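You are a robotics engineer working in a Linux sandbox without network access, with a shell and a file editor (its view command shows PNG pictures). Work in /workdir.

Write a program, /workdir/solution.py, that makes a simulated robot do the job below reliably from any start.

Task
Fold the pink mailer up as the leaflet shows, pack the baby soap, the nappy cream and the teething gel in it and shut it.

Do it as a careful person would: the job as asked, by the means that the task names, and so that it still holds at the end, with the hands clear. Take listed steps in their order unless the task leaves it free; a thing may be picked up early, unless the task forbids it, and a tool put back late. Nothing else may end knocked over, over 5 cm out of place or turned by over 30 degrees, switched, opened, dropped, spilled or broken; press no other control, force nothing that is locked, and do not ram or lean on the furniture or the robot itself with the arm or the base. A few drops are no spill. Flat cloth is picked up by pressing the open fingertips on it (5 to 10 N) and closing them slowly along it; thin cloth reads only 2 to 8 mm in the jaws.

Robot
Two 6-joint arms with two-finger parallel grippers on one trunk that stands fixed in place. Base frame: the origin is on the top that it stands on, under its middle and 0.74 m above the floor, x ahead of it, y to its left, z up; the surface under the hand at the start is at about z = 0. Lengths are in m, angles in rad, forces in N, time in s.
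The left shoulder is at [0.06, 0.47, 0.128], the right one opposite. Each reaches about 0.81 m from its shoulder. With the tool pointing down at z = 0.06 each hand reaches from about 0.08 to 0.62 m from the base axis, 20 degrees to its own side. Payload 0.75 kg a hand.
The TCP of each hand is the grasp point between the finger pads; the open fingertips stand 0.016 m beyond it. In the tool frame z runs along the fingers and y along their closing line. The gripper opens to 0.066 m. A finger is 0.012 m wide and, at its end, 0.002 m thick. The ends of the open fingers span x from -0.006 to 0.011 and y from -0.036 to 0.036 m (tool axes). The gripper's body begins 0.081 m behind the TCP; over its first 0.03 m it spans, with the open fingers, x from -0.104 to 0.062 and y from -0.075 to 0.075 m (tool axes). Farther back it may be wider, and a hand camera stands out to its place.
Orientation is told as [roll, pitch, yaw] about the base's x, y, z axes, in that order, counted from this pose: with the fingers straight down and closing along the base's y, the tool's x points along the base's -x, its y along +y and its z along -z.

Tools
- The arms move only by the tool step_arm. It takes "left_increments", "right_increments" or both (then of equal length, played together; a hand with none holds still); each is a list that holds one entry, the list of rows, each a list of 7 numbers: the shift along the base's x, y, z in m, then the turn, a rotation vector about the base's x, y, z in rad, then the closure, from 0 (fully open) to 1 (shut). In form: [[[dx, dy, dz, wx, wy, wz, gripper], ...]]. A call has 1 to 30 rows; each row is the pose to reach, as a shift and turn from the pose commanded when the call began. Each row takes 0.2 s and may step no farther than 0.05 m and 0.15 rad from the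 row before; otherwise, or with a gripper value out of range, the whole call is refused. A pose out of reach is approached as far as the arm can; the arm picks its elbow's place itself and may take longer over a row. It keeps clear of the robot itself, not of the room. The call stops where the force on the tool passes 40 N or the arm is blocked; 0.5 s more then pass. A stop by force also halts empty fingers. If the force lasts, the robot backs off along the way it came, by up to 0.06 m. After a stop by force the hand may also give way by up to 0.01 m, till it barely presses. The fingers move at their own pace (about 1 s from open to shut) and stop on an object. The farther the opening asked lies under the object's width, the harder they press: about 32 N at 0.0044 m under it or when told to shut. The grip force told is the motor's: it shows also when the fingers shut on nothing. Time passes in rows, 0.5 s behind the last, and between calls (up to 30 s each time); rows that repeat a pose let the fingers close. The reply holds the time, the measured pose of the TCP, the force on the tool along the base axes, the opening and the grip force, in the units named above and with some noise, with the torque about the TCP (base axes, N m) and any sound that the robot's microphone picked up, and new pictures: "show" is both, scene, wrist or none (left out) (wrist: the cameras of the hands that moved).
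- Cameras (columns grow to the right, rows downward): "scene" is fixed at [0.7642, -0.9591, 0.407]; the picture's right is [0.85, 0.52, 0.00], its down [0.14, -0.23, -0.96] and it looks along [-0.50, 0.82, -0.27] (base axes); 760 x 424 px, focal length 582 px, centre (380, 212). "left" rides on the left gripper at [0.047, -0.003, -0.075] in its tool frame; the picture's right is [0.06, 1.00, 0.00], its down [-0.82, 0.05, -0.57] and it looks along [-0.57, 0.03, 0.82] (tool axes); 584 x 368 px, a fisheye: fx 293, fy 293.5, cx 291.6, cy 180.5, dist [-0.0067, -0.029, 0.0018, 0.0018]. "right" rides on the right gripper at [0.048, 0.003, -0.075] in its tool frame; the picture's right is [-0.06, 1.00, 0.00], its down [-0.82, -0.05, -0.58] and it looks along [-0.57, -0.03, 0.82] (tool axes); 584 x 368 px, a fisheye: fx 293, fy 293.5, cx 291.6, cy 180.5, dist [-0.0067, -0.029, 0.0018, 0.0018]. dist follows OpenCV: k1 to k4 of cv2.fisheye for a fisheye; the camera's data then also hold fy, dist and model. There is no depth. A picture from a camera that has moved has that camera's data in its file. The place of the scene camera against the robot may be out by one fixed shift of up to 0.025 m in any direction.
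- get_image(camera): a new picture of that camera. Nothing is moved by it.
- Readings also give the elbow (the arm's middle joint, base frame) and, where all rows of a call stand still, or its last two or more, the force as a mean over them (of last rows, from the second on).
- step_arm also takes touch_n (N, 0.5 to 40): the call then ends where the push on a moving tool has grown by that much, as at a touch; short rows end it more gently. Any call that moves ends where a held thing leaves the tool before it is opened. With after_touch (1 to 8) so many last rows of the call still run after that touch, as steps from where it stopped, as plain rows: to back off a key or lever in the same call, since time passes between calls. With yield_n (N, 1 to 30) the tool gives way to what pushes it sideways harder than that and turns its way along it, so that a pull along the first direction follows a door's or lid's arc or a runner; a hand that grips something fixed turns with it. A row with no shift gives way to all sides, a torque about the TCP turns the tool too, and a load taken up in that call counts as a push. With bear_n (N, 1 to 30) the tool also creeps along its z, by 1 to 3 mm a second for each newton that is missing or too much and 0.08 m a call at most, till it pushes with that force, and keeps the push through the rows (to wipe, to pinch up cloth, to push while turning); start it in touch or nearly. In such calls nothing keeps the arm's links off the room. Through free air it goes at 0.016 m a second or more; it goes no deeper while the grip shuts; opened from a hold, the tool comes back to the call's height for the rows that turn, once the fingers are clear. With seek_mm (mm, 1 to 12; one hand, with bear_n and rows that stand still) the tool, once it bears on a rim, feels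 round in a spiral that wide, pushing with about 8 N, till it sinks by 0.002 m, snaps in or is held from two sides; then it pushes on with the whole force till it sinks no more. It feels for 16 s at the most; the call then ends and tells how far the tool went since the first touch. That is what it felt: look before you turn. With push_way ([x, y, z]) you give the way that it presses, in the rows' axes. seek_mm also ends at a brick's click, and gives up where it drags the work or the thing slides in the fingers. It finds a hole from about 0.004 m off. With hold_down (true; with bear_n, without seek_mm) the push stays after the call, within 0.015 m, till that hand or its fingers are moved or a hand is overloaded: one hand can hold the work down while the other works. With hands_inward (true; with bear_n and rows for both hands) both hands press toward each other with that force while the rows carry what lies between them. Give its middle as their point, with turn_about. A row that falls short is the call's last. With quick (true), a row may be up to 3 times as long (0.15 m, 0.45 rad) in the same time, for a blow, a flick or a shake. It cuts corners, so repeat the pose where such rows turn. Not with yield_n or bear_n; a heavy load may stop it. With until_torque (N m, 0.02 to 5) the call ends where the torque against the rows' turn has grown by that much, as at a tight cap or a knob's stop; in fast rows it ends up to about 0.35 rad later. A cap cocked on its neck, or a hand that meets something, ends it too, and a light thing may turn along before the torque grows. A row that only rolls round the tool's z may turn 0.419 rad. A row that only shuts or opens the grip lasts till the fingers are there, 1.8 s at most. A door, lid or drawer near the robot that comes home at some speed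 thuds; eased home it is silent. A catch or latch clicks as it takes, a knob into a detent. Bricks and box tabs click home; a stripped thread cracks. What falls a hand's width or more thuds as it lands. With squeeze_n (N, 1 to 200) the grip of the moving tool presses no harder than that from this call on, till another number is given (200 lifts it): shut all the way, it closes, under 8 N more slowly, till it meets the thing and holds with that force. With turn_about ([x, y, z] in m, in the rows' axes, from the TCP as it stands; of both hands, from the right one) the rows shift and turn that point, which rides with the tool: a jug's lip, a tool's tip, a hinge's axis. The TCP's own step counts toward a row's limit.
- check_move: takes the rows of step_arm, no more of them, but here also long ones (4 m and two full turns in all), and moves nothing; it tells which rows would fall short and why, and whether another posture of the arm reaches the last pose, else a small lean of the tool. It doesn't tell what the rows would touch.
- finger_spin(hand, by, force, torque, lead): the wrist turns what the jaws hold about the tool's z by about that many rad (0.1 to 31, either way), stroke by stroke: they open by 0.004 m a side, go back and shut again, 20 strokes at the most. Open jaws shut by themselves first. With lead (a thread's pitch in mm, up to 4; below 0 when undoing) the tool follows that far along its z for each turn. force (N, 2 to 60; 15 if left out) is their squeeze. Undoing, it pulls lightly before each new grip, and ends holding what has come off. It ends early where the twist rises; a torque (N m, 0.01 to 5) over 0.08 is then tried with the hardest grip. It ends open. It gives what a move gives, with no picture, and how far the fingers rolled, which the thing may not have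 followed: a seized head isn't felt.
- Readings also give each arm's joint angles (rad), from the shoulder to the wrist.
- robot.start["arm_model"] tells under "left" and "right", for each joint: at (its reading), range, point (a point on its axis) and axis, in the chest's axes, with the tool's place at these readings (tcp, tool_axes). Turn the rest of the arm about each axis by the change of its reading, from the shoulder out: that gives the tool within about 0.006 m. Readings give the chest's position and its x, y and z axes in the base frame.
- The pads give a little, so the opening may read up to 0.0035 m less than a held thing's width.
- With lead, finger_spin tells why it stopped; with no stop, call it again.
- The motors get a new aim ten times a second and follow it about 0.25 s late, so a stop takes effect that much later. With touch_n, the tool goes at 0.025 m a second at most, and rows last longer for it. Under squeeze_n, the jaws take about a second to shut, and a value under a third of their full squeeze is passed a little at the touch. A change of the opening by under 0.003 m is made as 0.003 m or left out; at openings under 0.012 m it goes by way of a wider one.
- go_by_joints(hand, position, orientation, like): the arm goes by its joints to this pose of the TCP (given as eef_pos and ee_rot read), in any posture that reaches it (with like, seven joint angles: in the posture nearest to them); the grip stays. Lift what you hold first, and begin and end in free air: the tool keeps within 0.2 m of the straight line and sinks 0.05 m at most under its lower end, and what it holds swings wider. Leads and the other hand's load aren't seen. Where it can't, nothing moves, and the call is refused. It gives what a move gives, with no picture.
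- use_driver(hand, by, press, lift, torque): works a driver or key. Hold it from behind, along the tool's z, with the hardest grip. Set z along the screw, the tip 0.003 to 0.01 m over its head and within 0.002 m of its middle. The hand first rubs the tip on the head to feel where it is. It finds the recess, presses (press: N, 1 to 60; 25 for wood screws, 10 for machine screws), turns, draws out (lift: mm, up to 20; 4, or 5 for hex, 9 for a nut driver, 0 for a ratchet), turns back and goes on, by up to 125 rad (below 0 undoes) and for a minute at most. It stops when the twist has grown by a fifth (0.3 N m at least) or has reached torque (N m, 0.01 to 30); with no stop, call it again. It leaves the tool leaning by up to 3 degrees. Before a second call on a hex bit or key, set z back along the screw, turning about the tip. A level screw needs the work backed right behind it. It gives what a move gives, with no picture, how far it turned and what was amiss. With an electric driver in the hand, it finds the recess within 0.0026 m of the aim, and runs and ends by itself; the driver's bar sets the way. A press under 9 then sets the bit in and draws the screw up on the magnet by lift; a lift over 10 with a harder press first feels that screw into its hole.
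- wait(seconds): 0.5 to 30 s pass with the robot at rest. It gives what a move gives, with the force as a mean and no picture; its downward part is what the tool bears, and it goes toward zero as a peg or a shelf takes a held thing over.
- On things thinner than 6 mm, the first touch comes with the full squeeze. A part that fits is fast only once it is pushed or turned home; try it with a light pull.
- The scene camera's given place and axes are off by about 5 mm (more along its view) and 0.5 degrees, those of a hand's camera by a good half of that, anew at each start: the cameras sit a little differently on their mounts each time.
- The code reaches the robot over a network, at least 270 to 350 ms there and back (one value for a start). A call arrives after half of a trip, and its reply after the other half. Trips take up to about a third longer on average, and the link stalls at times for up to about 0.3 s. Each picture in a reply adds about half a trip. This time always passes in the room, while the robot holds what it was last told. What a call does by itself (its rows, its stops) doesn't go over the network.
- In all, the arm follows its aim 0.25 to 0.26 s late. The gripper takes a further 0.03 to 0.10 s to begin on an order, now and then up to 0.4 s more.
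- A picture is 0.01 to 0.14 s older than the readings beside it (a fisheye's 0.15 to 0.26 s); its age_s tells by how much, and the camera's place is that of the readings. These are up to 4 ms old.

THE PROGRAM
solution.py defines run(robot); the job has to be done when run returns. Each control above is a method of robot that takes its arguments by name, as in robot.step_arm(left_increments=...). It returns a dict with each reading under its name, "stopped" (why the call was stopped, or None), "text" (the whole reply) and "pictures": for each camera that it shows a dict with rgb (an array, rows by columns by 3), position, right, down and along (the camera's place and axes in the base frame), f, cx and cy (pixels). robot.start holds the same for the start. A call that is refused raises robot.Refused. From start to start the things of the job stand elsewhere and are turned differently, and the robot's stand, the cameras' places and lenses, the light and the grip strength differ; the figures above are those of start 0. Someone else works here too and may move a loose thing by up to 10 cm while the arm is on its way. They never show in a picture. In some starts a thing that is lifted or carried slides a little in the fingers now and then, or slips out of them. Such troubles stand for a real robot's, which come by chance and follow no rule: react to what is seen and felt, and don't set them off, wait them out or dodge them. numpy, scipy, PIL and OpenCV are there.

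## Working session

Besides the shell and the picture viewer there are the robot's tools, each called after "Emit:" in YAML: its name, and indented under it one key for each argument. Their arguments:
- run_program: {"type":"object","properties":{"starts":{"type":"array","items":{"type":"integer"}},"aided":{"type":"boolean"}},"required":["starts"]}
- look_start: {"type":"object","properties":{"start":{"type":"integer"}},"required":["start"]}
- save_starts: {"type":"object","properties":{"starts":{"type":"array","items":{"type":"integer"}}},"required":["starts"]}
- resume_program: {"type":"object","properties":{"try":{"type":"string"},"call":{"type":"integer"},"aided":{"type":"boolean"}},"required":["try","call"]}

Start 0 reads:
clock: 0.0
left_eef_pos: [0.2684, 0.4004, 0.2833]
left_ee_rot: [0.005, 0.011, 0.0]
left_contact_force: [-0.4, -0.3, 0.6]
left_torque: [0.0, -0.01, 0.01]
left_finger_gap: 0.0661
left_gripper_force: 0.1
left_joint angles: [0.323, -0.435, 0.0, 1.81, -0.002, 1.777, 0.323]
left_elbow: [-0.0079, 0.4931, 0.4251]
right_eef_pos: [0.2889, 0.0056, 0.2046]
right_ee_rot: [-0.016, 0.008, 0.004]
right_contact_force: [0.2, -0.7, -0.1]
right_torque: [0.0, -0.03, -0.04]
right_finger_gap: 0.0661
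right_gripper_force: 0.0
right_joint angles: [1.122, 0.745, 0.0, 0.497, 0.002, 1.916, 1.119]
right_elbow: [0.1671, -0.247, 0.3081]
chest position: [0.0, 0.0001, 0.1281]
chest axes: [[1.0, 0.0, 0.0], [0.0, 1.0, 0.0], [0.0, 0.0, 1.0]]
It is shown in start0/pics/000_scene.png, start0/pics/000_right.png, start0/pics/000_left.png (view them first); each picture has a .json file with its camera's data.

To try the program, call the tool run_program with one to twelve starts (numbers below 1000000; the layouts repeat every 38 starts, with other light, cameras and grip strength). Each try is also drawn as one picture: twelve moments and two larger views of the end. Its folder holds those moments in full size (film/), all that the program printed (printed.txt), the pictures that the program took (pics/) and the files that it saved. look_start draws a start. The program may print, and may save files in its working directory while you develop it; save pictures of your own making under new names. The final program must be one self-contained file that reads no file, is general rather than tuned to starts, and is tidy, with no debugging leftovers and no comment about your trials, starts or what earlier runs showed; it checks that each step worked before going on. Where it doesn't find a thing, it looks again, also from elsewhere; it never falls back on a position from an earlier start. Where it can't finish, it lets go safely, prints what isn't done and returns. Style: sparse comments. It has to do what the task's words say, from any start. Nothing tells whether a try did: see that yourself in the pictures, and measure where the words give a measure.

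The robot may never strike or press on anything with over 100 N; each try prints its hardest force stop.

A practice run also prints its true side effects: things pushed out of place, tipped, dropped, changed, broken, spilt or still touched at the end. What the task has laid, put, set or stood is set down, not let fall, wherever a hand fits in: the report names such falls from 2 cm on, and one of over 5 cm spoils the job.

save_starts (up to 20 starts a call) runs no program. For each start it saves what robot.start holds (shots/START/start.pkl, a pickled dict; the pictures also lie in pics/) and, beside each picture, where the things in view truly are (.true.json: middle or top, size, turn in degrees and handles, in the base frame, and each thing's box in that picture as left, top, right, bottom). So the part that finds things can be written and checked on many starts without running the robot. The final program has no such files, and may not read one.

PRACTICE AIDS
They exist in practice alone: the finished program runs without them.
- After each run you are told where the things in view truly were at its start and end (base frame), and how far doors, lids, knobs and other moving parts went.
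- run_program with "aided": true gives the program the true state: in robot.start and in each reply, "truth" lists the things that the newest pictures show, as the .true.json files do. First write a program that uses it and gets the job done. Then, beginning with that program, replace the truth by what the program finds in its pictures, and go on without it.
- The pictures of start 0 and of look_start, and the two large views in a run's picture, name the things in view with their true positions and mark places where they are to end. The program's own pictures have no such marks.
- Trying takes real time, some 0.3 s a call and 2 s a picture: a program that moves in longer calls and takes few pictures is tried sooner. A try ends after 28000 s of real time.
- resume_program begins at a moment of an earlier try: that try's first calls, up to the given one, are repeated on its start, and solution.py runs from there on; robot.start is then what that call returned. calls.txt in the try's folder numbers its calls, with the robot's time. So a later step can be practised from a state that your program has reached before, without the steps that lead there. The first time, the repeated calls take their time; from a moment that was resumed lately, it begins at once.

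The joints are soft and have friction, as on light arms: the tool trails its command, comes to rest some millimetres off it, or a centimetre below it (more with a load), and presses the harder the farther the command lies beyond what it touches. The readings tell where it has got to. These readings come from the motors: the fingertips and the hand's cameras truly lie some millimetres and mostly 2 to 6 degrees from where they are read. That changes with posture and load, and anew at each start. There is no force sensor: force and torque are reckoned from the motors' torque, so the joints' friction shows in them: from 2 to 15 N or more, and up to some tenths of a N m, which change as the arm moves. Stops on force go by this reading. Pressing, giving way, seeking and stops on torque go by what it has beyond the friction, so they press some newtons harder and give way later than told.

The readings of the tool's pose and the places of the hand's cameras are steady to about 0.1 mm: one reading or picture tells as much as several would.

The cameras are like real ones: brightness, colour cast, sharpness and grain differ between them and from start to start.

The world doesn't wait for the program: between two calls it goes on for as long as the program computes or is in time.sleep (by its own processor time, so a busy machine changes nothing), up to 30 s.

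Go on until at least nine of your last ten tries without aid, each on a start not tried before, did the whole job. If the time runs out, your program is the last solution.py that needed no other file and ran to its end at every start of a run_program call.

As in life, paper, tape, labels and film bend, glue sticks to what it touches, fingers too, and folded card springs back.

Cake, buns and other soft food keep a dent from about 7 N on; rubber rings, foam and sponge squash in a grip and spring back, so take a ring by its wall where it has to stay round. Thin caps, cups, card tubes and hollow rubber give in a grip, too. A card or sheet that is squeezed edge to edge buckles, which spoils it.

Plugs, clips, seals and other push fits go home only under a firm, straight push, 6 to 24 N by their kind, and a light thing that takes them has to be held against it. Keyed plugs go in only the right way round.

```bash
cd /workdir && ls -laR . | head -50 && cat start0/pics/*.json && nproc && free -g && python3 -c "import cv2, scipy, numpy; print(cv2.__version__, scipy.__version__, numpy.__version__)"; pip list 2>/dev/null
```

```text
.:
total 16
drwxr-xr-x  4 agent agent 4096 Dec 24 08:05 .
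drwxr-xr-x 22 root  root  4096 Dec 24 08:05 ..
drwxr-xr-x  2 agent agent 4096 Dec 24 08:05 pics
drwxr-xr-x  3 agent agent 4096 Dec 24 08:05 start0

./pics:
total 8
drwxr-xr-x 2 agent agent 4096 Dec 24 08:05 .
drwxr-xr-x 4 agent agent 4096 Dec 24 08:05 ..

./start0:
total 12
drwxr-xr-x 3 agent agent 4096 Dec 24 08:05 .
drwxr-xr-x 4 agent agent 4096 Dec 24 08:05 ..
drwxr-xr-x 2 agent agent 4096 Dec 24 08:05 pics

./start0/pics:
total 1092
drwxr-xr-x 2 agent agent   4096 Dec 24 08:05 .
drwxr-xr-x 3 agent agent   4096 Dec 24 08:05 ..
-rw-r--r-- 1 agent agent    272 Jan  1  1970 000_left.json
-rw-r--r-- 1 agent agent 265818 Jan  1  1970 000_left.png
-rw-r--r-- 1 agent agent    274 Jan  1  1970 000_right.json
-rw-r--r-- 1 agent agent 327664 Jan  1  1970 000_right.png
-rw-r--r-- 1 agent agent    196 Jan  1  1970 000_scene.json
-rw-r--r-- 1 agent agent 500636 Jan  1  1970 000_scene.png
{"position": [0.2219, 0.3962, 0.3596], "right": [-0.0597, 0.9982, 0.0039], "down": [0.8225, 0.047, 0.5668], "along": [0.5656, 0.037, -0.8238], "f": 293.0, "cx": 291.6, "cy": 180.5, "fy": 293.5, "dist": [-0.0067, -0.029, 0.0018, 0.0018], "model": "fisheye", "age_s": 0.197}{"position": [0.2429, 0.0091, 0.2799], "right": [0.057, 0.9982, -0.0184], "down": [0.821, -0.0364, 0.5698], "along": [0.5681, -0.0476, -0.8216], "f": 293.0, "cx": 291.6, "cy": 180.5, "fy": 293.5, "dist": [-0.0067, -0.029, 0.0018, 0.0018], "model": "fisheye", "age_s": 0.185}{"position": [0.7642, -0.9591, 0.407], "right": [0.8531, 0.5217, 0.0], "down": [0.1414, -0.2312, -0.9626], "along": [-0.5022, 0.8212, -0.271], "f": 582.5, "cx": 380.0, "cy": 212.0, "age_s": 0.096}2
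               total        used        free      shared  buff/cache   available
Mem:               3           0           3           0           0           3
Swap:              0           0           0
4.12.0 1.16.1 2.3.5
```

View /workdir/start0/pics/000_scene.png

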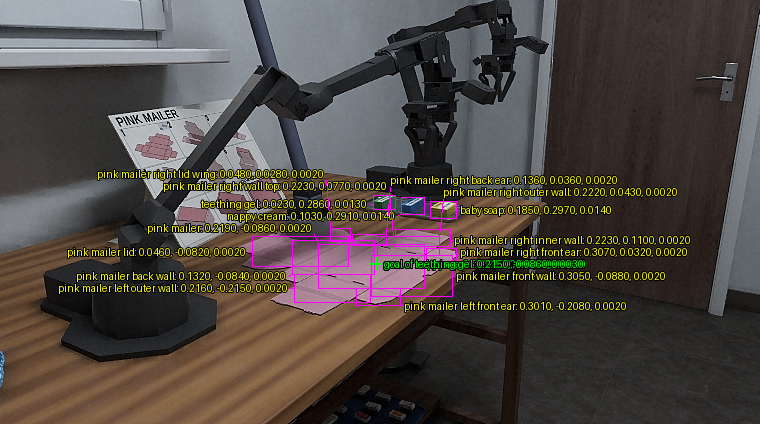

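View /workdir/start0/pics/000_right.png

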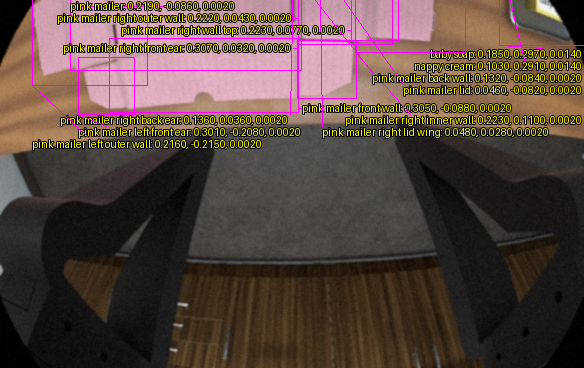

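View /workdir/start0/pics/000_left.png

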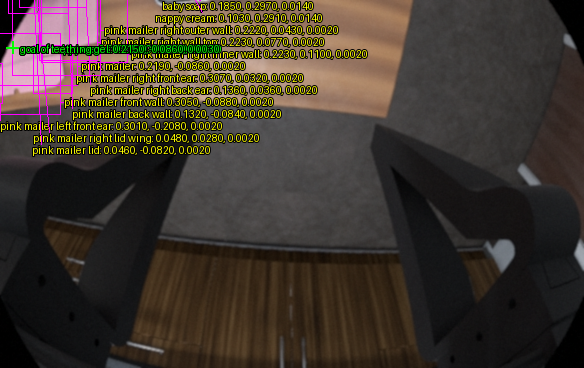

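Emit:
save_starts:
  starts: [0,1,2,3,4,5,6,7,8,9,10,11,12,13,14,15,16,17,18,19]

```text
shots/0: start.pkl, pics/000_scene.true.json, pics/000_right.true.json, pics/000_left.true.json
shots/1: start.pkl, pics/000_scene.true.json, pics/000_right.true.json, pics/000_left.true.json
shots/2: start.pkl, pics/000_scene.true.json, pics/000_right.true.json, pics/000_left.true.json
shots/3: start.pkl, pics/000_scene.true.json, pics/000_right.true.json, pics/000_left.true.json
shots/4: start.pkl, pics/000_scene.true.json, pics/000_right.true.json, pics/000_left.true.json
shots/5: start.pkl, pics/000_scene.true.json, pics/000_right.true.json, pics/000_left.true.json
shots/6: start.pkl, pics/000_scene.true.json, pics/000_right.true.json, pics/000_left.true.json
shots/7: start.pkl, pics/000_scene.true.json, pics/000_right.true.json, pics/000_left.true.json
shots/8: start.pkl, pics/000_scene.true.json, pics/000_right.true.json, pics/000_left.true.json
shots/9: start.pkl, pics/000_scene.true.json, pics/000_right.true.json, pics/000_left.true.json
shots/10: start.pkl, pics/000_scene.true.json, pics/000_right.true.json, pics/000_left.true.json
shots/11: start.pkl, pics/000_scene.true.json, pics/000_right.true.json, pics/000_left.true.json
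shots/12: start.pkl, pics/000_scene.true.json, pics/000_right.true.json, pics/000_left.true.json
shots/13: start.pkl, pics/000_scene.true.json, pics/000_right.true.json, pics/000_left.true.json
shots/14: start.pkl, pics/000_scene.true.json, pics/000_right.true.json, pics/000_left.true.json
shots/15: start.pkl, pics/000_scene.true.json, pics/000_right.true.json, pics/000_left.true.json
shots/16: start.pkl, pics/000_scene.true.json, pics/000_right.true.json, pics/000_left.true.json
shots/17: start.pkl, pics/000_scene.true.json, pics/000_right.true.json, pics/000_left.true.json
shots/18: start.pkl, pics/000_scene.true.json, pics/000_right.true.json, pics/000_left.true.json
shots/19: start.pkl, pics/000_scene.true.json, pics/000_right.true.json, pics/000_left.true.json
```

```bash
cd /workdir && ls -R shots | head -30; ls pics | head; cat shots/0/*scene*.true.json shots/0/pics/*scene*.true.json
```

```text
shots:
0
1
10
11
12
13
14
15
16
17
18
19
2
3
4
5
6
7
8
9

shots/0:
pics
start.pkl

shots/0/pics:
000_left.json
000_left.png
000_left.true.json
{"time_s": 0.0, "things": [{"name": "pink mailer", "centre": [0.219, -0.086, 0.002], "size": [0.196, 0.113, 0.003], "yaw": 89.0, "tilt": 0, "foot_top_z": [0.0, 0.003], "box": [318, 244, 424, 288]}, {"name": "baby soap", "centre": [0.185, 0.297, 0.014], "size": [0.066, 0.044, 0.02], "yaw": 94.0, "tilt": 0, "foot_top_z": [0.004, 0.024], "box": [430, 201, 456, 218]}, {"name": "pink mailer inside", "top": [0.215, -0.086, 0.003], "size": [0.152, 0.086], "yaw": 89.0}, {"name": "nappy cream", "centre": [0.103, 0.291, 0.014], "size": [0.085, 0.028, 0.02], "yaw": 94.0, "tilt": 0, "foot_top_z": [0.004, 0.024], "box": [401, 197, 424, 214]}, {"name": "teething gel", "centre": [0.023, 0.286, 0.013], "size": [0.075, 0.026, 0.018], "yaw": 94.0,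 "tilt": 0, "foot_top_z": [0.004, 0.022], "box": [373, 195, 395, 209]}, {"name": "pink mailer right front ear", "centre": [0.307, 0.032, 0.002], "handles": [[0.304, 0.051, 0.002]], "moves": "turns", "axis": [1.0, -0.02, 0.0], "pivot": [0.309, 0.007, 0.002], "now": -0.0, "shut_open": [90.0, 0.0], "box": [426, 248, 456, 261]}, {"name": "pink mailer right outer wall", "centre": [0.222, 0.043, 0.002], "moves": "turns", "axis": [1.0, -0.02, 0.0], "pivot": [0.221, 0.012, 0.002], "now": -0.0, "shut_open": [90.0, 0.0], "box": [377, 236, 439, 255]}, {"name": "pink mailer right wall top", "centre": [0.223, 0.077, 0.002], "moves": "turns", "axis": [1.0, -0.02, 0.0], "pivot": [0.223, 0.073, 0.002], "now": 0.0, "shut_open": [90.0, 0.0], "box": [393, 236, 439, 246]}, {"name": "pink mailer front wall", "centre": [0.305, -0.088, 0.002], "moves": "turns", "axis": [-0.02, -1.0, 0.0], "pivot": [0.275, -0.088, 0.002], "now": 0.0, "shut_open": [90.0, 0.0], "box": [371, 255, 452, 296]}, {"name": "pink mailer right inner wall", "centre": [0.223, 0.11, 0.002], "handles": [[0.224, 0.132, 0.002]], "moves": "turns", "axis": [1.0, -0.02, 0.0], "pivot": [0.223, 0.08, 0.002], "now": 0.0, "shut_open": [90.0, 0.0], "box": [395, 229, 450, 246]}, {"name": "pink mailer right back ear", "centre": [0.136, 0.036, 0.002], "handles": [[0.14, 0.055, 0.002]], "moves": "turns", "axis": [1.0, -0.02, 0.0], "pivot": [0.133, 0.011, 0.002], "now": 0.0, "shut_open": [90.0, 0.0], "box": [352, 234, 386, 245]}, {"name": "pink mailer back wall", "centre": [0.132, -0.084, 0.002], "moves": "turns", "axis": [0.02, 1.0, 0.0], "pivot": [0.162, -0.085, 0.002], "now": -0.0, "shut_open": [90.0, 0.0], "box": [292, 240, 374, 274]}, {"name": "pink mailer left front ear", "centre": [0.301, -0.208, 0.002], "handles": [[0.297, -0.227, 0.002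]], "moves": "turns", "axis": [-1.0, 0.02, 0.0], "pivot": [0.304, -0.183, 0.002], "now": -0.0, "shut_open": [90.0, 0.0], "box": [356, 288, 400, 305]}, {"name": "pink mailer left outer wall", "centre": [0.216, -0.215, 0.002], "moves": "turns", "axis": [-1.0, 0.02, 0.0], "pivot": [0.216, -0.184, 0.002], "now": -0.0, "shut_open": [90.0, 0.0], "box": [294, 274, 370, 302]}, {"name": "pink mailer right lid wing", "centre": [0.048, 0.028, 0.002], "handles": [[0.037, 0.049, 0.002]], "moves": "turns", "axis": [1.0, -0.02, 0.0], "pivot": [0.05, 0.005, 0.002], "now": 0.0, "shut_open": [90.0, 0.0], "box": [330, 228, 350, 241]}, {"name": "pink mailer lid", "centre": [0.046, -0.082, 0.002], "moves": "turns", "axis": [0.02, 1.0, 0.0], "pivot": [0.101, -0.083, 0.002], "now": -0.0, "shut_open": [90.0, 0.0], "box": [252, 236, 348, 266]}]}cat: 'shots/0/*scene*.true.json': No such file or directory
```

Emit:
save_starts:
  starts: [20,21,22,23,24,25,26,27,28,29,30,31,32,33,34,35,36,37]

```text
shots/20: start.pkl, pics/000_scene.true.json, pics/000_right.true.json, pics/000_left.true.json
shots/21: start.pkl, pics/000_scene.true.json, pics/000_right.true.json, pics/000_left.true.json
shots/22: start.pkl, pics/000_scene.true.json, pics/000_right.true.json, pics/000_left.true.json
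shots/23: start.pkl, pics/000_scene.true.json, pics/000_right.true.json, pics/000_left.true.json
shots/24: start.pkl, pics/000_scene.true.json, pics/000_right.true.json, pics/000_left.true.json
shots/25: start.pkl, pics/000_scene.true.json, pics/000_right.true.json, pics/000_left.true.json
shots/26: start.pkl, pics/000_scene.true.json, pics/000_right.true.json, pics/000_left.true.json
shots/27: start.pkl, pics/000_scene.true.json, pics/000_right.true.json, pics/000_left.true.json
shots/28: start.pkl, pics/000_scene.true.json, pics/000_right.true.json, pics/000_left.true.json
shots/29: start.pkl, pics/000_scene.true.json, pics/000_right.true.json, pics/000_left.true.json
shots/30: start.pkl, pics/000_scene.true.json, pics/000_right.true.json, pics/000_left.true.json
shots/31: start.pkl, pics/000_scene.true.json, pics/000_right.true.json, pics/000_left.true.json
shots/32: start.pkl, pics/000_scene.true.json, pics/000_right.true.json, pics/000_left.true.json
shots/33: start.pkl, pics/000_scene.true.json, pics/000_right.true.json, pics/000_left.true.json
shots/34: start.pkl, pics/000_scene.true.json, pics/000_right.true.json, pics/000_left.true.json
shots/35: start.pkl, pics/000_scene.true.json, pics/000_right.true.json, pics/000_left.true.json
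shots/36: start.pkl, pics/000_scene.true.json, pics/000_right.true.json, pics/000_left.true.json
shots/37: start.pkl, pics/000_scene.true.json, pics/000_right.true.json, pics/000_left.true.json
```

```bash
cd /workdir && python3 -c "
import pickle,json,numpy as np
s=pickle.load(open('shots/0/start.pkl','rb'))
for k,v in s.items():
    if k!='pictures': print(k,v)
print({k:{a:(b if a!='rgb' else b.shape) for a,b in v.items()} for k,v in s['pictures'].items()})
for i in range(38):
    T={}
    for c in ['scene','left','right']:
        for t in json.load(open(f'shots/{i}/pics/000_{c}.true.json'))['things']:
            T[t['name']]=t
    print(i)
    for n,t in T.items():
        if 'moves' not in t: print('   ',n,t.get('centre',t.get('top')),t['size'],t['yaw'])
"
python3 -c "
from PIL import Image
for k in range(0,38,6):
    W=Image.new('RGB',(1520,424*3))
    for j in range(6):
        if k+j<38: W.paste(Image.open(f'/workdir/shots/{k+j}/pics/000_scene.png'),((j%2)*760,(j//2)*424))
    W.save(f'/tmp/m{k//6}.png')
"
```

```text
stopped None
text clock: 0.0
left_eef_pos: [0.2684, 0.4004, 0.2833]
left_ee_rot: [0.005, 0.011, 0.0]
left_contact_force: [-0.4, -0.3, 0.6]
left_torque: [0.0, -0.01, 0.01]
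left_finger_gap: 0.0661
left_gripper_force: 0.1
left_joint angles: [0.323, -0.435, 0.0, 1.81, -0.002, 1.777, 0.323]
left_elbow: [-0.0079, 0.4931, 0.4251]
right_eef_pos: [0.2889, 0.0056, 0.2046]
right_ee_rot: [-0.016, 0.008, 0.004]
right_contact_force: [0.2, -0.7, -0.1]
right_torque: [0.0, -0.03, -0.04]
right_finger_gap: 0.0661
right_gripper_force: 0.0
right_joint angles: [1.122, 0.745, 0.0, 0.497, 0.002, 1.916, 1.119]
right_elbow: [0.1671, -0.247, 0.3081]
chest position: [0.0, 0.0001, 0.1281]
chest axes: [[1.0, 0.0, 0.0], [0.0, 1.0, 0.0], [0.0, 0.0, 1.0]]
clock 0.0
left_eef_pos [0.2684, 0.4004, 0.2833]
left_ee_rot [0.005, 0.011, 0.0]
left_contact_force [-0.4, -0.3, 0.6]
left_torque [0.0, -0.01, 0.01]
left_finger_gap 0.0661
left_gripper_force 0.1
left_joint angles [0.323, -0.435, 0.0, 1.81, -0.002, 1.777, 0.323]
left_elbow [-0.0079, 0.4931, 0.4251]
right_eef_pos [0.2889, 0.0056, 0.2046]
right_ee_rot [-0.016, 0.008, 0.004]
right_contact_force [0.2, -0.7, -0.1]
right_torque [0.0, -0.03, -0.04]
right_finger_gap 0.0661
right_gripper_force 0.0
right_joint angles [1.122, 0.745, 0.0, 0.497, 0.002, 1.916, 1.119]
right_elbow [0.1671, -0.247, 0.3081]
chest position [0.0, 0.0001, 0.1281]
chest axes [[1.0, 0.0, 0.0], [0.0, 1.0, 0.0], [0.0, 0.0, 1.0]]
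arm_model {'left': {'at': [0.32306, -0.43371, 0.0, 1.81078, -0.0014, 1.77709, 0.32201], 'range': [[-3.05433, 3.05433], [-1.81514, 1.22173], [0.0, 0.0], [0.03491, 3.10669], [-3.05433, 3.05433], [-1.8326, 2.19911], [-3.05433, 3.05433]], 'point': [[0.06, 0.47, -0.048], [0.06, 0.47, 0.0], [0.06, 0.47, 0.0], [-0.0083, 0.4929, 0.2973], [0.1778, 0.4306, 0.3358], [0.2708, 0.3994, 0.355], [0.2696, 0.4, 0.2503]], 'axis': [[0.0, 0.0, -1.0], [0.3175, 0.9482, 0.0], [0.0, 0.0, 0.0], [0.3175, 0.9482, 0.0], [-0.9305, 0.3116, -0.1925], [0.3173, 0.9483, 0.0014], [0.0114, -0.0053, 0.9999]], 'slides': [False, False, False, False, False, False, False], 'tcp': [0.2686, 0.4005, 0.1553], 'tool_axes': [[-0.9999, -0.0001, 0.0106], [0.0, 1.0, 0.0053], [-0.0106, 0.0053, -0.9999]]}, 'right': {'at': [1.1219, 0.74613, 0.0, 0.49759, 0.00105, 1.9162, 1.11806], 'range': [[-3.05433, 3.05433], [-1.81514, 1.22173], [0.0, 0.0], [0.03491, 3.10669], [-3.05433, 3.05433], [-1.8326, 2.19911], [-3.05433, 3.05433]], 'point': [[0.06, -0.47, -0.048], [0.06, -0.47, 0.0], [0.06, -0.47, 0.0], [0.1673, -0.2471, 0.1799], [0.2495, -0.0765, 0.2442], [0.2906, 0.0088, 0.2763], [0.2897, 0.0071, 0.1716]], 'axis': [[0.0, 0.0, 1.0], [-0.9009, 0.434, 0.0], [0.0, 0.0, 0.0], [-0.9009, 0.434, 0.0], [0.4109, 0.8532, 0.3213], [-0.9011, 0.4337, 0.0009], [-0.0088, -0.016, -0.9998]], 'slides': [False, False, False, False, False, False, False], 'tcp': [0.289, 0.0056, 0.0766], 'tool_axes': [[-1.0, -0.0033, 0.008], [-0.0035, 0.9999, -0.016], [-0.008, -0.016, -0.9998]]}}
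{'scene': {'position': array([ 0.7642, -0.9591,  0.407 ]), 'right': array([0.8531, 0.5217, 0.    ]), 'down': array([ 0.1414, -0.2312, -0.9626]), 'along': array([-0.5022,  0.8212, -0.271 ]), 'f': 582.5, 'cx': 380.0, 'cy': 212.0, 'age_s': 0.096, 'rgb': (424, 760, 3)}, 'right': {'position': array([0.2429, 0.0091, 0.2799]), 'right': array([ 0.057 ,  0.9982, -0.0184]), 'down': array([ 0.821 , -0.0364,  0.5698]), 'along': array([ 0.5681, -0.0476, -0.8216]), 'f': 293.0, 'cx': 291.6, 'cy': 180.5, 'fy': 293.5, 'dist': array([-0.0067, -0.029 ,  0.0018,  0.0018]), 'model': 'fisheye', 'age_s': 0.185, 'rgb': (368, 584, 3)}, 'left': {'position': array([0.2219, 0.3962, 0.3596]), 'right': array([-0.0597,  0.9982,  0.0039]), 'down': array([0.8225, 0.047 , 0.5668]), 'along': array([ 0.5656,  0.037 , -0.8238]), 'f': 293.0, 'cx': 291.6, 'cy': 180.5, 'fy': 293.5, 'dist': array([-0.0067, -0.029 ,  0.0018,  0.0018]), 'model': 'fisheye', 'age_s': 0.197, 'rgb': (368, 584, 3)}}
0
    pink mailer [0.219, -0.086, 0.002] [0.196, 0.113, 0.003] 89.0
    baby soap [0.185, 0.297, 0.014] [0.066, 0.044, 0.02] 94.0
    pink mailer inside [0.215, -0.086, 0.003] [0.152, 0.086] 89.0
    nappy cream [0.103, 0.291, 0.014] [0.085, 0.028, 0.02] 94.0
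    teething gel [0.023, 0.286, 0.013] [0.075, 0.026, 0.018] 94.0
1
    pink mailer [0.186, -0.083, 0.002] [0.196, 0.113, 0.003] 101.0
    baby soap [0.188, 0.255, 0.014] [0.066, 0.044, 0.02] 79.0
    pink mailer inside [0.182, -0.084, 0.003] [0.152, 0.086] 101.0
    nappy cream [0.108, 0.271, 0.014] [0.085, 0.028, 0.02] 79.0
    teething gel [0.029, 0.286, 0.013] [0.075, 0.026, 0.018] 79.0
    gift tray [0.108, 0.271, 0.006] [0.13, 0.26, 0.011] 79.0
2
    pink mailer [0.207, -0.085, 0.002] [0.196, 0.113, 0.003] 78.0
    baby soap [0.199, 0.261, 0.014] [0.066, 0.044, 0.02] 85.0
    pink mailer inside [0.203, -0.085, 0.003] [0.152, 0.086] 78.0
    nappy cream [0.117, 0.268, 0.014] [0.085, 0.028, 0.02] 85.0
    teething gel [0.038, 0.276, 0.013] [0.075, 0.026, 0.018] 85.0
    gift tray [0.117, 0.268, 0.006] [0.13, 0.26, 0.011] 85.0
3
    pink mailer [0.205, -0.008, 0.002] [0.196, 0.113, 0.003] 81.0
    baby soap [0.161, 0.293, 0.014] [0.066, 0.044, 0.02] 104.0
    pink mailer inside [0.201, -0.007, 0.003] [0.152, 0.086] 81.0
    nappy cream [0.081, 0.273, 0.014] [0.085, 0.028, 0.02] 104.0
    teething gel [0.004, 0.253, 0.013] [0.075, 0.026, 0.018] 104.0
    gift tray [0.081, 0.273, 0.006] [0.13, 0.26, 0.011] 104.0
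4
    pink mailer [0.22, -0.096, 0.002] [0.196, 0.113, 0.003] 101.0
    baby soap [0.219, 0.299, 0.014] [0.066, 0.044, 0.02] 114.0
    pink mailer inside [0.216, -0.097, 0.003] [0.152, 0.086] 101.0
    nappy cream [0.145, 0.266, 0.014] [0.085, 0.028, 0.02] 114.0
    teething gel [0.072, 0.233, 0.013] [0.075, 0.026, 0.018] 114.0
5
    pink mailer [0.21, -0.025, 0.002] [0.196, 0.113, 0.003] 126.0
    baby soap [0.158, 0.283, 0.014] [0.066, 0.044, 0.02] 105.0
    pink mailer inside [0.206, -0.027, 0.003] [0.152, 0.086] 126.0
    nappy cream [0.079, 0.261, 0.014] [0.085, 0.028, 0.02] 105.0
    teething gel [0.002, 0.239, 0.013] [0.075, 0.026, 0.018] 105.0
6
    pink mailer [0.23, -0.017, 0.002] [0.196, 0.113, 0.003] 71.0
    baby soap [0.202, 0.288, 0.014] [0.066, 0.044, 0.02] 102.0
    pink mailer inside [0.226, -0.015, 0.003] [0.152, 0.086] 71.0
    nappy cream [0.122, 0.271, 0.014] [0.085, 0.028, 0.02] 102.0
    teething gel [0.043, 0.254, 0.013] [0.075, 0.026, 0.018] 102.0
    gift tray [0.122, 0.271, 0.006] [0.13, 0.26, 0.011] 102.0
7
    pink mailer [0.184, -0.09, 0.002] [0.196, 0.113, 0.003] 111.0
    baby soap [0.203, 0.294, 0.014] [0.066, 0.044, 0.02] 115.0
    pink mailer inside [0.18, -0.091, 0.003] [0.152, 0.086] 111.0
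    nappy cream [0.128, 0.26, 0.014] [0.085, 0.028, 0.02] 115.0
    teething gel [0.056, 0.227, 0.013] [0.075, 0.026, 0.018] 115.0
    gift tray [0.128, 0.26, 0.006] [0.13, 0.26, 0.011] 115.0
8
    pink mailer [0.194, -0.111, 0.002] [0.196, 0.113, 0.003] 62.0
    baby soap [0.164, 0.247, 0.014] [0.066, 0.044, 0.02] 85.0
    pink mailer inside [0.19, -0.109, 0.003] [0.152, 0.086] 62.0
    nappy cream [0.082, 0.253, 0.014] [0.085, 0.028, 0.02] 85.0
    teething gel [0.003, 0.26, 0.013] [0.075, 0.026, 0.018] 85.0
9
    pink mailer [0.224, -0.022, 0.002] [0.196, 0.113, 0.003] 113.0
    baby soap [0.227, 0.272, 0.014] [0.066, 0.044, 0.02] 93.0
    pink mailer inside [0.22, -0.024, 0.003] [0.152, 0.086] 113.0
    nappy cream [0.145, 0.268, 0.014] [0.085, 0.028, 0.02] 93.0
    teething gel [0.065, 0.264, 0.013] [0.075, 0.026, 0.018] 93.0
    gift tray [0.145, 0.268, 0.006] [0.13, 0.26, 0.011] 93.0
10
    pink mailer [0.193, -0.04, 0.002] [0.196, 0.113, 0.003] 66.0
    baby soap [0.232, 0.262, 0.014] [0.066, 0.044, 0.02] 92.0
    pink mailer inside [0.189, -0.038, 0.003] [0.152, 0.086] 66.0
    nappy cream [0.15, 0.259, 0.014] [0.085, 0.028, 0.02] 92.0
    teething gel [0.07, 0.257, 0.013] [0.075, 0.026, 0.018] 92.0
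    gift tray [0.15, 0.259, 0.006] [0.13, 0.26, 0.011] 92.0
11
    pink mailer [0.207, -0.019, 0.002] [0.196, 0.113, 0.003] 86.0
    baby soap [0.231, 0.303, 0.014] [0.066, 0.044, 0.02] 94.0
    pink mailer inside [0.203, -0.019, 0.003] [0.152, 0.086] 86.0
    nappy cream [0.149, 0.298, 0.014] [0.085, 0.028, 0.02] 94.0
    teething gel [0.069, 0.293, 0.013] [0.075, 0.026, 0.018] 94.0
    gift tray [0.149, 0.298, 0.006] [0.13, 0.26, 0.011] 94.0
12
    pink mailer [0.201, -0.068, 0.002] [0.196, 0.113, 0.003] 88.0
    baby soap [0.226, 0.323, 0.014] [0.066, 0.044, 0.02] 109.0
    pink mailer inside [0.197, -0.067, 0.003] [0.152, 0.086] 88.0
    nappy cream [0.148, 0.297, 0.014] [0.085, 0.028, 0.02] 109.0
    teething gel [0.072, 0.271, 0.013] [0.075, 0.026, 0.018] 109.0
    gift tray [0.148, 0.297, 0.006] [0.13, 0.26, 0.011] 109.0
13
    pink mailer [0.226, -0.036, 0.002] [0.196, 0.113, 0.003] 87.0
    baby soap [0.179, 0.29, 0.014] [0.066, 0.044, 0.02] 109.0
    pink mailer inside [0.222, -0.036, 0.003] [0.152, 0.086] 87.0
    nappy cream [0.101, 0.263, 0.014] [0.085, 0.028, 0.02] 109.0
    teething gel [0.025, 0.238, 0.013] [0.075, 0.026, 0.018] 109.0
14
    pink mailer [0.202, -0.087, 0.002] [0.196, 0.113, 0.003] 68.0
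    baby soap [0.164, 0.315, 0.014] [0.066, 0.044, 0.02] 112.0
    pink mailer inside [0.199, -0.086, 0.003] [0.152, 0.086] 68.0
    nappy cream [0.088, 0.284, 0.014] [0.085, 0.028, 0.02] 112.0
    teething gel [0.014, 0.254, 0.013] [0.075, 0.026, 0.018] 112.0
    gift tray [0.088, 0.284, 0.006] [0.13, 0.26, 0.011] 112.0
15
    pink mailer [0.184, -0.082, 0.002] [0.196, 0.113, 0.003] 90.0
    baby soap [0.18, 0.253, 0.014] [0.066, 0.044, 0.02] 85.0
    pink mailer inside [0.18, -0.082, 0.003] [0.152, 0.086] 90.0
    nappy cream [0.098, 0.26, 0.014] [0.085, 0.028, 0.02] 85.0
    teething gel [0.018, 0.267, 0.013] [0.075, 0.026, 0.018] 85.0
    gift tray [0.098, 0.26, 0.006] [0.13, 0.26, 0.011] 85.0
16
    pink mailer [0.212, -0.04, 0.002] [0.196, 0.113, 0.003] 107.0
    baby soap [0.235, 0.293, 0.014] [0.066, 0.044, 0.02] 100.0
    pink mailer inside [0.208, -0.041, 0.003] [0.152, 0.086] 107.0
    nappy cream [0.154, 0.278, 0.014] [0.085, 0.028, 0.02] 100.0
    teething gel [0.076, 0.264, 0.013] [0.075, 0.026, 0.018] 100.0
    gift tray [0.154, 0.278, 0.006] [0.13, 0.26, 0.011] 100.0
17
    pink mailer [0.183, -0.018, 0.002] [0.196, 0.113, 0.003] 86.0
    baby soap [0.159, 0.294, 0.014] [0.066, 0.044, 0.02] 88.0
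    pink mailer inside [0.179, -0.017, 0.003] [0.152, 0.086] 86.0
    nappy cream [0.077, 0.297, 0.014] [0.085, 0.028, 0.02] 88.0
    teething gel [-0.003, 0.299, 0.013] [0.075, 0.026, 0.018] 88.0
    gift tray [0.077, 0.297, 0.006] [0.13, 0.26, 0.011] 88.0
18
    pink mailer [0.18, -0.004, 0.002] [0.196, 0.113, 0.003] 68.0
    baby soap [0.19, 0.325, 0.014] [0.066, 0.044, 0.02] 110.0
    pink mailer inside [0.177, -0.003, 0.003] [0.152, 0.086] 68.0
    nappy cream [0.113, 0.297, 0.014] [0.085, 0.028, 0.02] 110.0
    teething gel [0.037, 0.27, 0.013] [0.075, 0.026, 0.018] 110.0
    gift tray [0.113, 0.297, 0.006] [0.13, 0.26, 0.011] 110.0
19
    pink mailer [0.192, -0.014, 0.002] [0.196, 0.113, 0.003] 110.0
    baby soap [0.185, 0.296, 0.014] [0.066, 0.044, 0.02] 98.0
    pink mailer inside [0.189, -0.015, 0.003] [0.152, 0.086] 110.0
    nappy cream [0.104, 0.284, 0.014] [0.085, 0.028, 0.02] 98.0
    teething gel [0.025, 0.273, 0.013] [0.075, 0.026, 0.018] 98.0
20
    pink mailer [0.191, -0.054, 0.002] [0.196, 0.113, 0.003] 65.0
    baby soap [0.204, 0.25, 0.014] [0.066, 0.044, 0.02] 93.0
    pink mailer inside [0.187, -0.052, 0.003] [0.152, 0.086] 65.0
    nappy cream [0.122, 0.246, 0.014] [0.085, 0.028, 0.02] 93.0
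    teething gel [0.042, 0.241, 0.013] [0.075, 0.026, 0.018] 93.0
    gift tray [0.122, 0.246, 0.006] [0.13, 0.26, 0.011] 93.0
21
    pink mailer [0.224, -0.079, 0.002] [0.196, 0.113, 0.003] 127.0
    baby soap [0.214, 0.284, 0.014] [0.066, 0.044, 0.02] 109.0
    pink mailer inside [0.221, -0.082, 0.003] [0.152, 0.086] 127.0
    nappy cream [0.136, 0.257, 0.014] [0.085, 0.028, 0.02] 109.0
    teething gel [0.061, 0.231, 0.013] [0.075, 0.026, 0.018] 109.0
22
    pink mailer [0.186, -0.054, 0.002] [0.196, 0.113, 0.003] 81.0
    baby soap [0.165, 0.264, 0.014] [0.066, 0.044, 0.02] 88.0
    pink mailer inside [0.182, -0.054, 0.003] [0.152, 0.086] 81.0
    nappy cream [0.083, 0.267, 0.014] [0.085, 0.028, 0.02] 88.0
    teething gel [0.003, 0.271, 0.013] [0.075, 0.026, 0.018] 88.0
    gift tray [0.083, 0.267, 0.006] [0.13, 0.26, 0.011] 88.0
23
    pink mailer [0.18, -0.094, 0.002] [0.196, 0.113, 0.003] 74.0
    baby soap [0.213, 0.272, 0.014] [0.066, 0.044, 0.02] 104.0
    pink mailer inside [0.176, -0.093, 0.003] [0.152, 0.086] 74.0
    nappy cream [0.133, 0.252, 0.014] [0.085, 0.028, 0.02] 104.0
    teething gel [0.056, 0.232, 0.013] [0.075, 0.026, 0.018] 104.0
    gift tray [0.133, 0.252, 0.006] [0.13, 0.26, 0.011] 104.0
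24
    pink mailer [0.207, -0.091, 0.002] [0.196, 0.113, 0.003] 58.0
    baby soap [0.222, 0.246, 0.014] [0.066, 0.044, 0.02] 85.0
    pink mailer inside [0.203, -0.089, 0.003] [0.152, 0.086] 58.0
    nappy cream [0.14, 0.253, 0.014] [0.085, 0.028, 0.02] 85.0
    teething gel [0.061, 0.26, 0.013] [0.075, 0.026, 0.018] 85.0
    gift tray [0.14, 0.253, 0.006] [0.13, 0.26, 0.011] 85.0
25
    pink mailer [0.214, -0.076, 0.002] [0.196, 0.113, 0.003] 112.0
    baby soap [0.158, 0.316, 0.014] [0.066, 0.044, 0.02] 103.0
    pink mailer inside [0.21, -0.077, 0.003] [0.152, 0.086] 112.0
    nappy cream [0.078, 0.298, 0.014] [0.085, 0.028, 0.02] 103.0
    teething gel [-0.001, 0.281, 0.013] [0.075, 0.026, 0.018] 103.0
26
    pink mailer [0.214, -0.111, 0.002] [0.196, 0.113, 0.003] 87.0
    baby soap [0.204, 0.285, 0.014] [0.066, 0.044, 0.02] 103.0
    pink mailer inside [0.21, -0.111, 0.003] [0.152, 0.086] 87.0
    nappy cream [0.124, 0.267, 0.014] [0.085, 0.028, 0.02] 103.0
    teething gel [0.046, 0.249, 0.013] [0.075, 0.026, 0.018] 103.0
27
    pink mailer [0.194, -0.012, 0.002] [0.196, 0.113, 0.003] 91.0
    baby soap [0.163, 0.291, 0.014] [0.066, 0.044, 0.02] 104.0
    pink mailer inside [0.19, -0.012, 0.003] [0.152, 0.086] 91.0
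    nappy cream [0.083, 0.271, 0.014] [0.085, 0.028, 0.02] 104.0
    teething gel [0.006, 0.251, 0.013] [0.075, 0.026, 0.018] 104.0
    gift tray [0.083, 0.271, 0.006] [0.13, 0.26, 0.011] 104.0
28
    pink mailer [0.222, -0.024, 0.002] [0.196, 0.113, 0.003] 66.0
    baby soap [0.21, 0.285, 0.014] [0.066, 0.044, 0.02] 88.0
    pink mailer inside [0.218, -0.023, 0.003] [0.152, 0.086] 66.0
    nappy cream [0.128, 0.287, 0.014] [0.085, 0.028, 0.02] 88.0
    teething gel [0.048, 0.29, 0.013] [0.075, 0.026, 0.018] 88.0
    gift tray [0.128, 0.287, 0.006] [0.13, 0.26, 0.011] 88.0
29
    pink mailer [0.204, -0.08, 0.002] [0.196, 0.113, 0.003] 58.0
    baby soap [0.191, 0.268, 0.014] [0.066, 0.044, 0.02] 75.0
    pink mailer inside [0.2, -0.078, 0.003] [0.152, 0.086] 58.0
    nappy cream [0.112, 0.289, 0.014] [0.085, 0.028, 0.02] 75.0
    teething gel [0.034, 0.309, 0.013] [0.075, 0.026, 0.018] 75.0
    gift tray [0.112, 0.289, 0.006] [0.13, 0.26, 0.011] 75.0
30
    pink mailer [0.204, -0.032, 0.002] [0.196, 0.113, 0.003] 99.0
    baby soap [0.186, 0.302, 0.014] [0.066, 0.044, 0.02] 97.0
    pink mailer inside [0.2, -0.033, 0.003] [0.152, 0.086] 99.0
    nappy cream [0.105, 0.292, 0.014] [0.085, 0.028, 0.02] 97.0
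    teething gel [0.026, 0.281, 0.013] [0.075, 0.026, 0.018] 97.0
    gift tray [0.105, 0.292, 0.006] [0.13, 0.26, 0.011] 97.0
31
    pink mailer [0.193, -0.059, 0.002] [0.196, 0.113, 0.003] 128.0
    baby soap [0.162, 0.242, 0.014] [0.066, 0.044, 0.02] 91.0
    pink mailer inside [0.19, -0.061, 0.003] [0.152, 0.086] 128.0
    nappy cream [0.08, 0.24, 0.014] [0.085, 0.028, 0.02] 91.0
    teething gel [0.0, 0.238, 0.013] [0.075, 0.026, 0.018] 91.0
    gift tray [0.08, 0.24, 0.006] [0.13, 0.26, 0.011] 91.0
32
    pink mailer [0.201, -0.073, 0.002] [0.196, 0.113, 0.003] 73.0
    baby soap [0.176, 0.263, 0.014] [0.066, 0.044, 0.02] 85.0
    pink mailer inside [0.197, -0.072, 0.003] [0.152, 0.086] 73.0
    nappy cream [0.094, 0.27, 0.014] [0.085, 0.028, 0.02] 85.0
    teething gel [0.014, 0.276, 0.013] [0.075, 0.026, 0.018] 85.0
33
    pink mailer [0.228, -0.056, 0.002] [0.196, 0.113, 0.003] 60.0
    baby soap [0.17, 0.28, 0.014] [0.066, 0.044, 0.02] 107.0
    pink mailer inside [0.224, -0.054, 0.003] [0.152, 0.086] 60.0
    nappy cream [0.091, 0.257, 0.014] [0.085, 0.028, 0.02] 107.0
    teething gel [0.014, 0.234, 0.013] [0.075, 0.026, 0.018] 107.0
    gift tray [0.091, 0.257, 0.006] [0.13, 0.26, 0.011] 107.0
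34
    pink mailer [0.211, -0.095, 0.002] [0.196, 0.113, 0.003] 94.0
    baby soap [0.209, 0.299, 0.014] [0.066, 0.044, 0.02] 85.0
    pink mailer inside [0.207, -0.095, 0.003] [0.152, 0.086] 94.0
    nappy cream [0.127, 0.306, 0.014] [0.085, 0.028, 0.02] 85.0
    teething gel [0.048, 0.313, 0.013] [0.075, 0.026, 0.018] 85.0
    gift tray [0.127, 0.306, 0.006] [0.13, 0.26, 0.011] 85.0
35
    pink mailer [0.186, -0.054, 0.002] [0.196, 0.113, 0.003] 102.0
    baby soap [0.166, 0.283, 0.014] [0.066, 0.044, 0.02] 95.0
    pink mailer inside [0.182, -0.055, 0.003] [0.152, 0.086] 102.0
    nappy cream [0.084, 0.276, 0.014] [0.085, 0.028, 0.02] 95.0
    teething gel [0.004, 0.27, 0.013] [0.075, 0.026, 0.018] 95.0
36
    pink mailer [0.185, -0.046, 0.002] [0.196, 0.113, 0.003] 117.0
    baby soap [0.21, 0.263, 0.014] [0.066, 0.044, 0.02] 86.0
    pink mailer inside [0.182, -0.048, 0.003] [0.152, 0.086] 117.0
    nappy cream [0.128, 0.268, 0.014] [0.085, 0.028, 0.02] 86.0
    teething gel [0.049, 0.273, 0.013] [0.075, 0.026, 0.018] 86.0
    gift tray [0.128, 0.268, 0.006] [0.13, 0.26, 0.011] 86.0
37
    pink mailer [0.217, -0.076, 0.002] [0.196, 0.113, 0.003] 87.0
    baby soap [0.166, 0.29, 0.014] [0.066, 0.044, 0.02] 93.0
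    pink mailer inside [0.213, -0.075, 0.003] [0.152, 0.086] 87.0
    nappy cream [0.084, 0.285, 0.014] [0.085, 0.028, 0.02] 93.0
    teething gel [0.004, 0.28, 0.013] [0.075, 0.026, 0.018] 93.0
    gift tray [0.084, 0.285, 0.006] [0.13, 0.26, 0.011] 93.0
```

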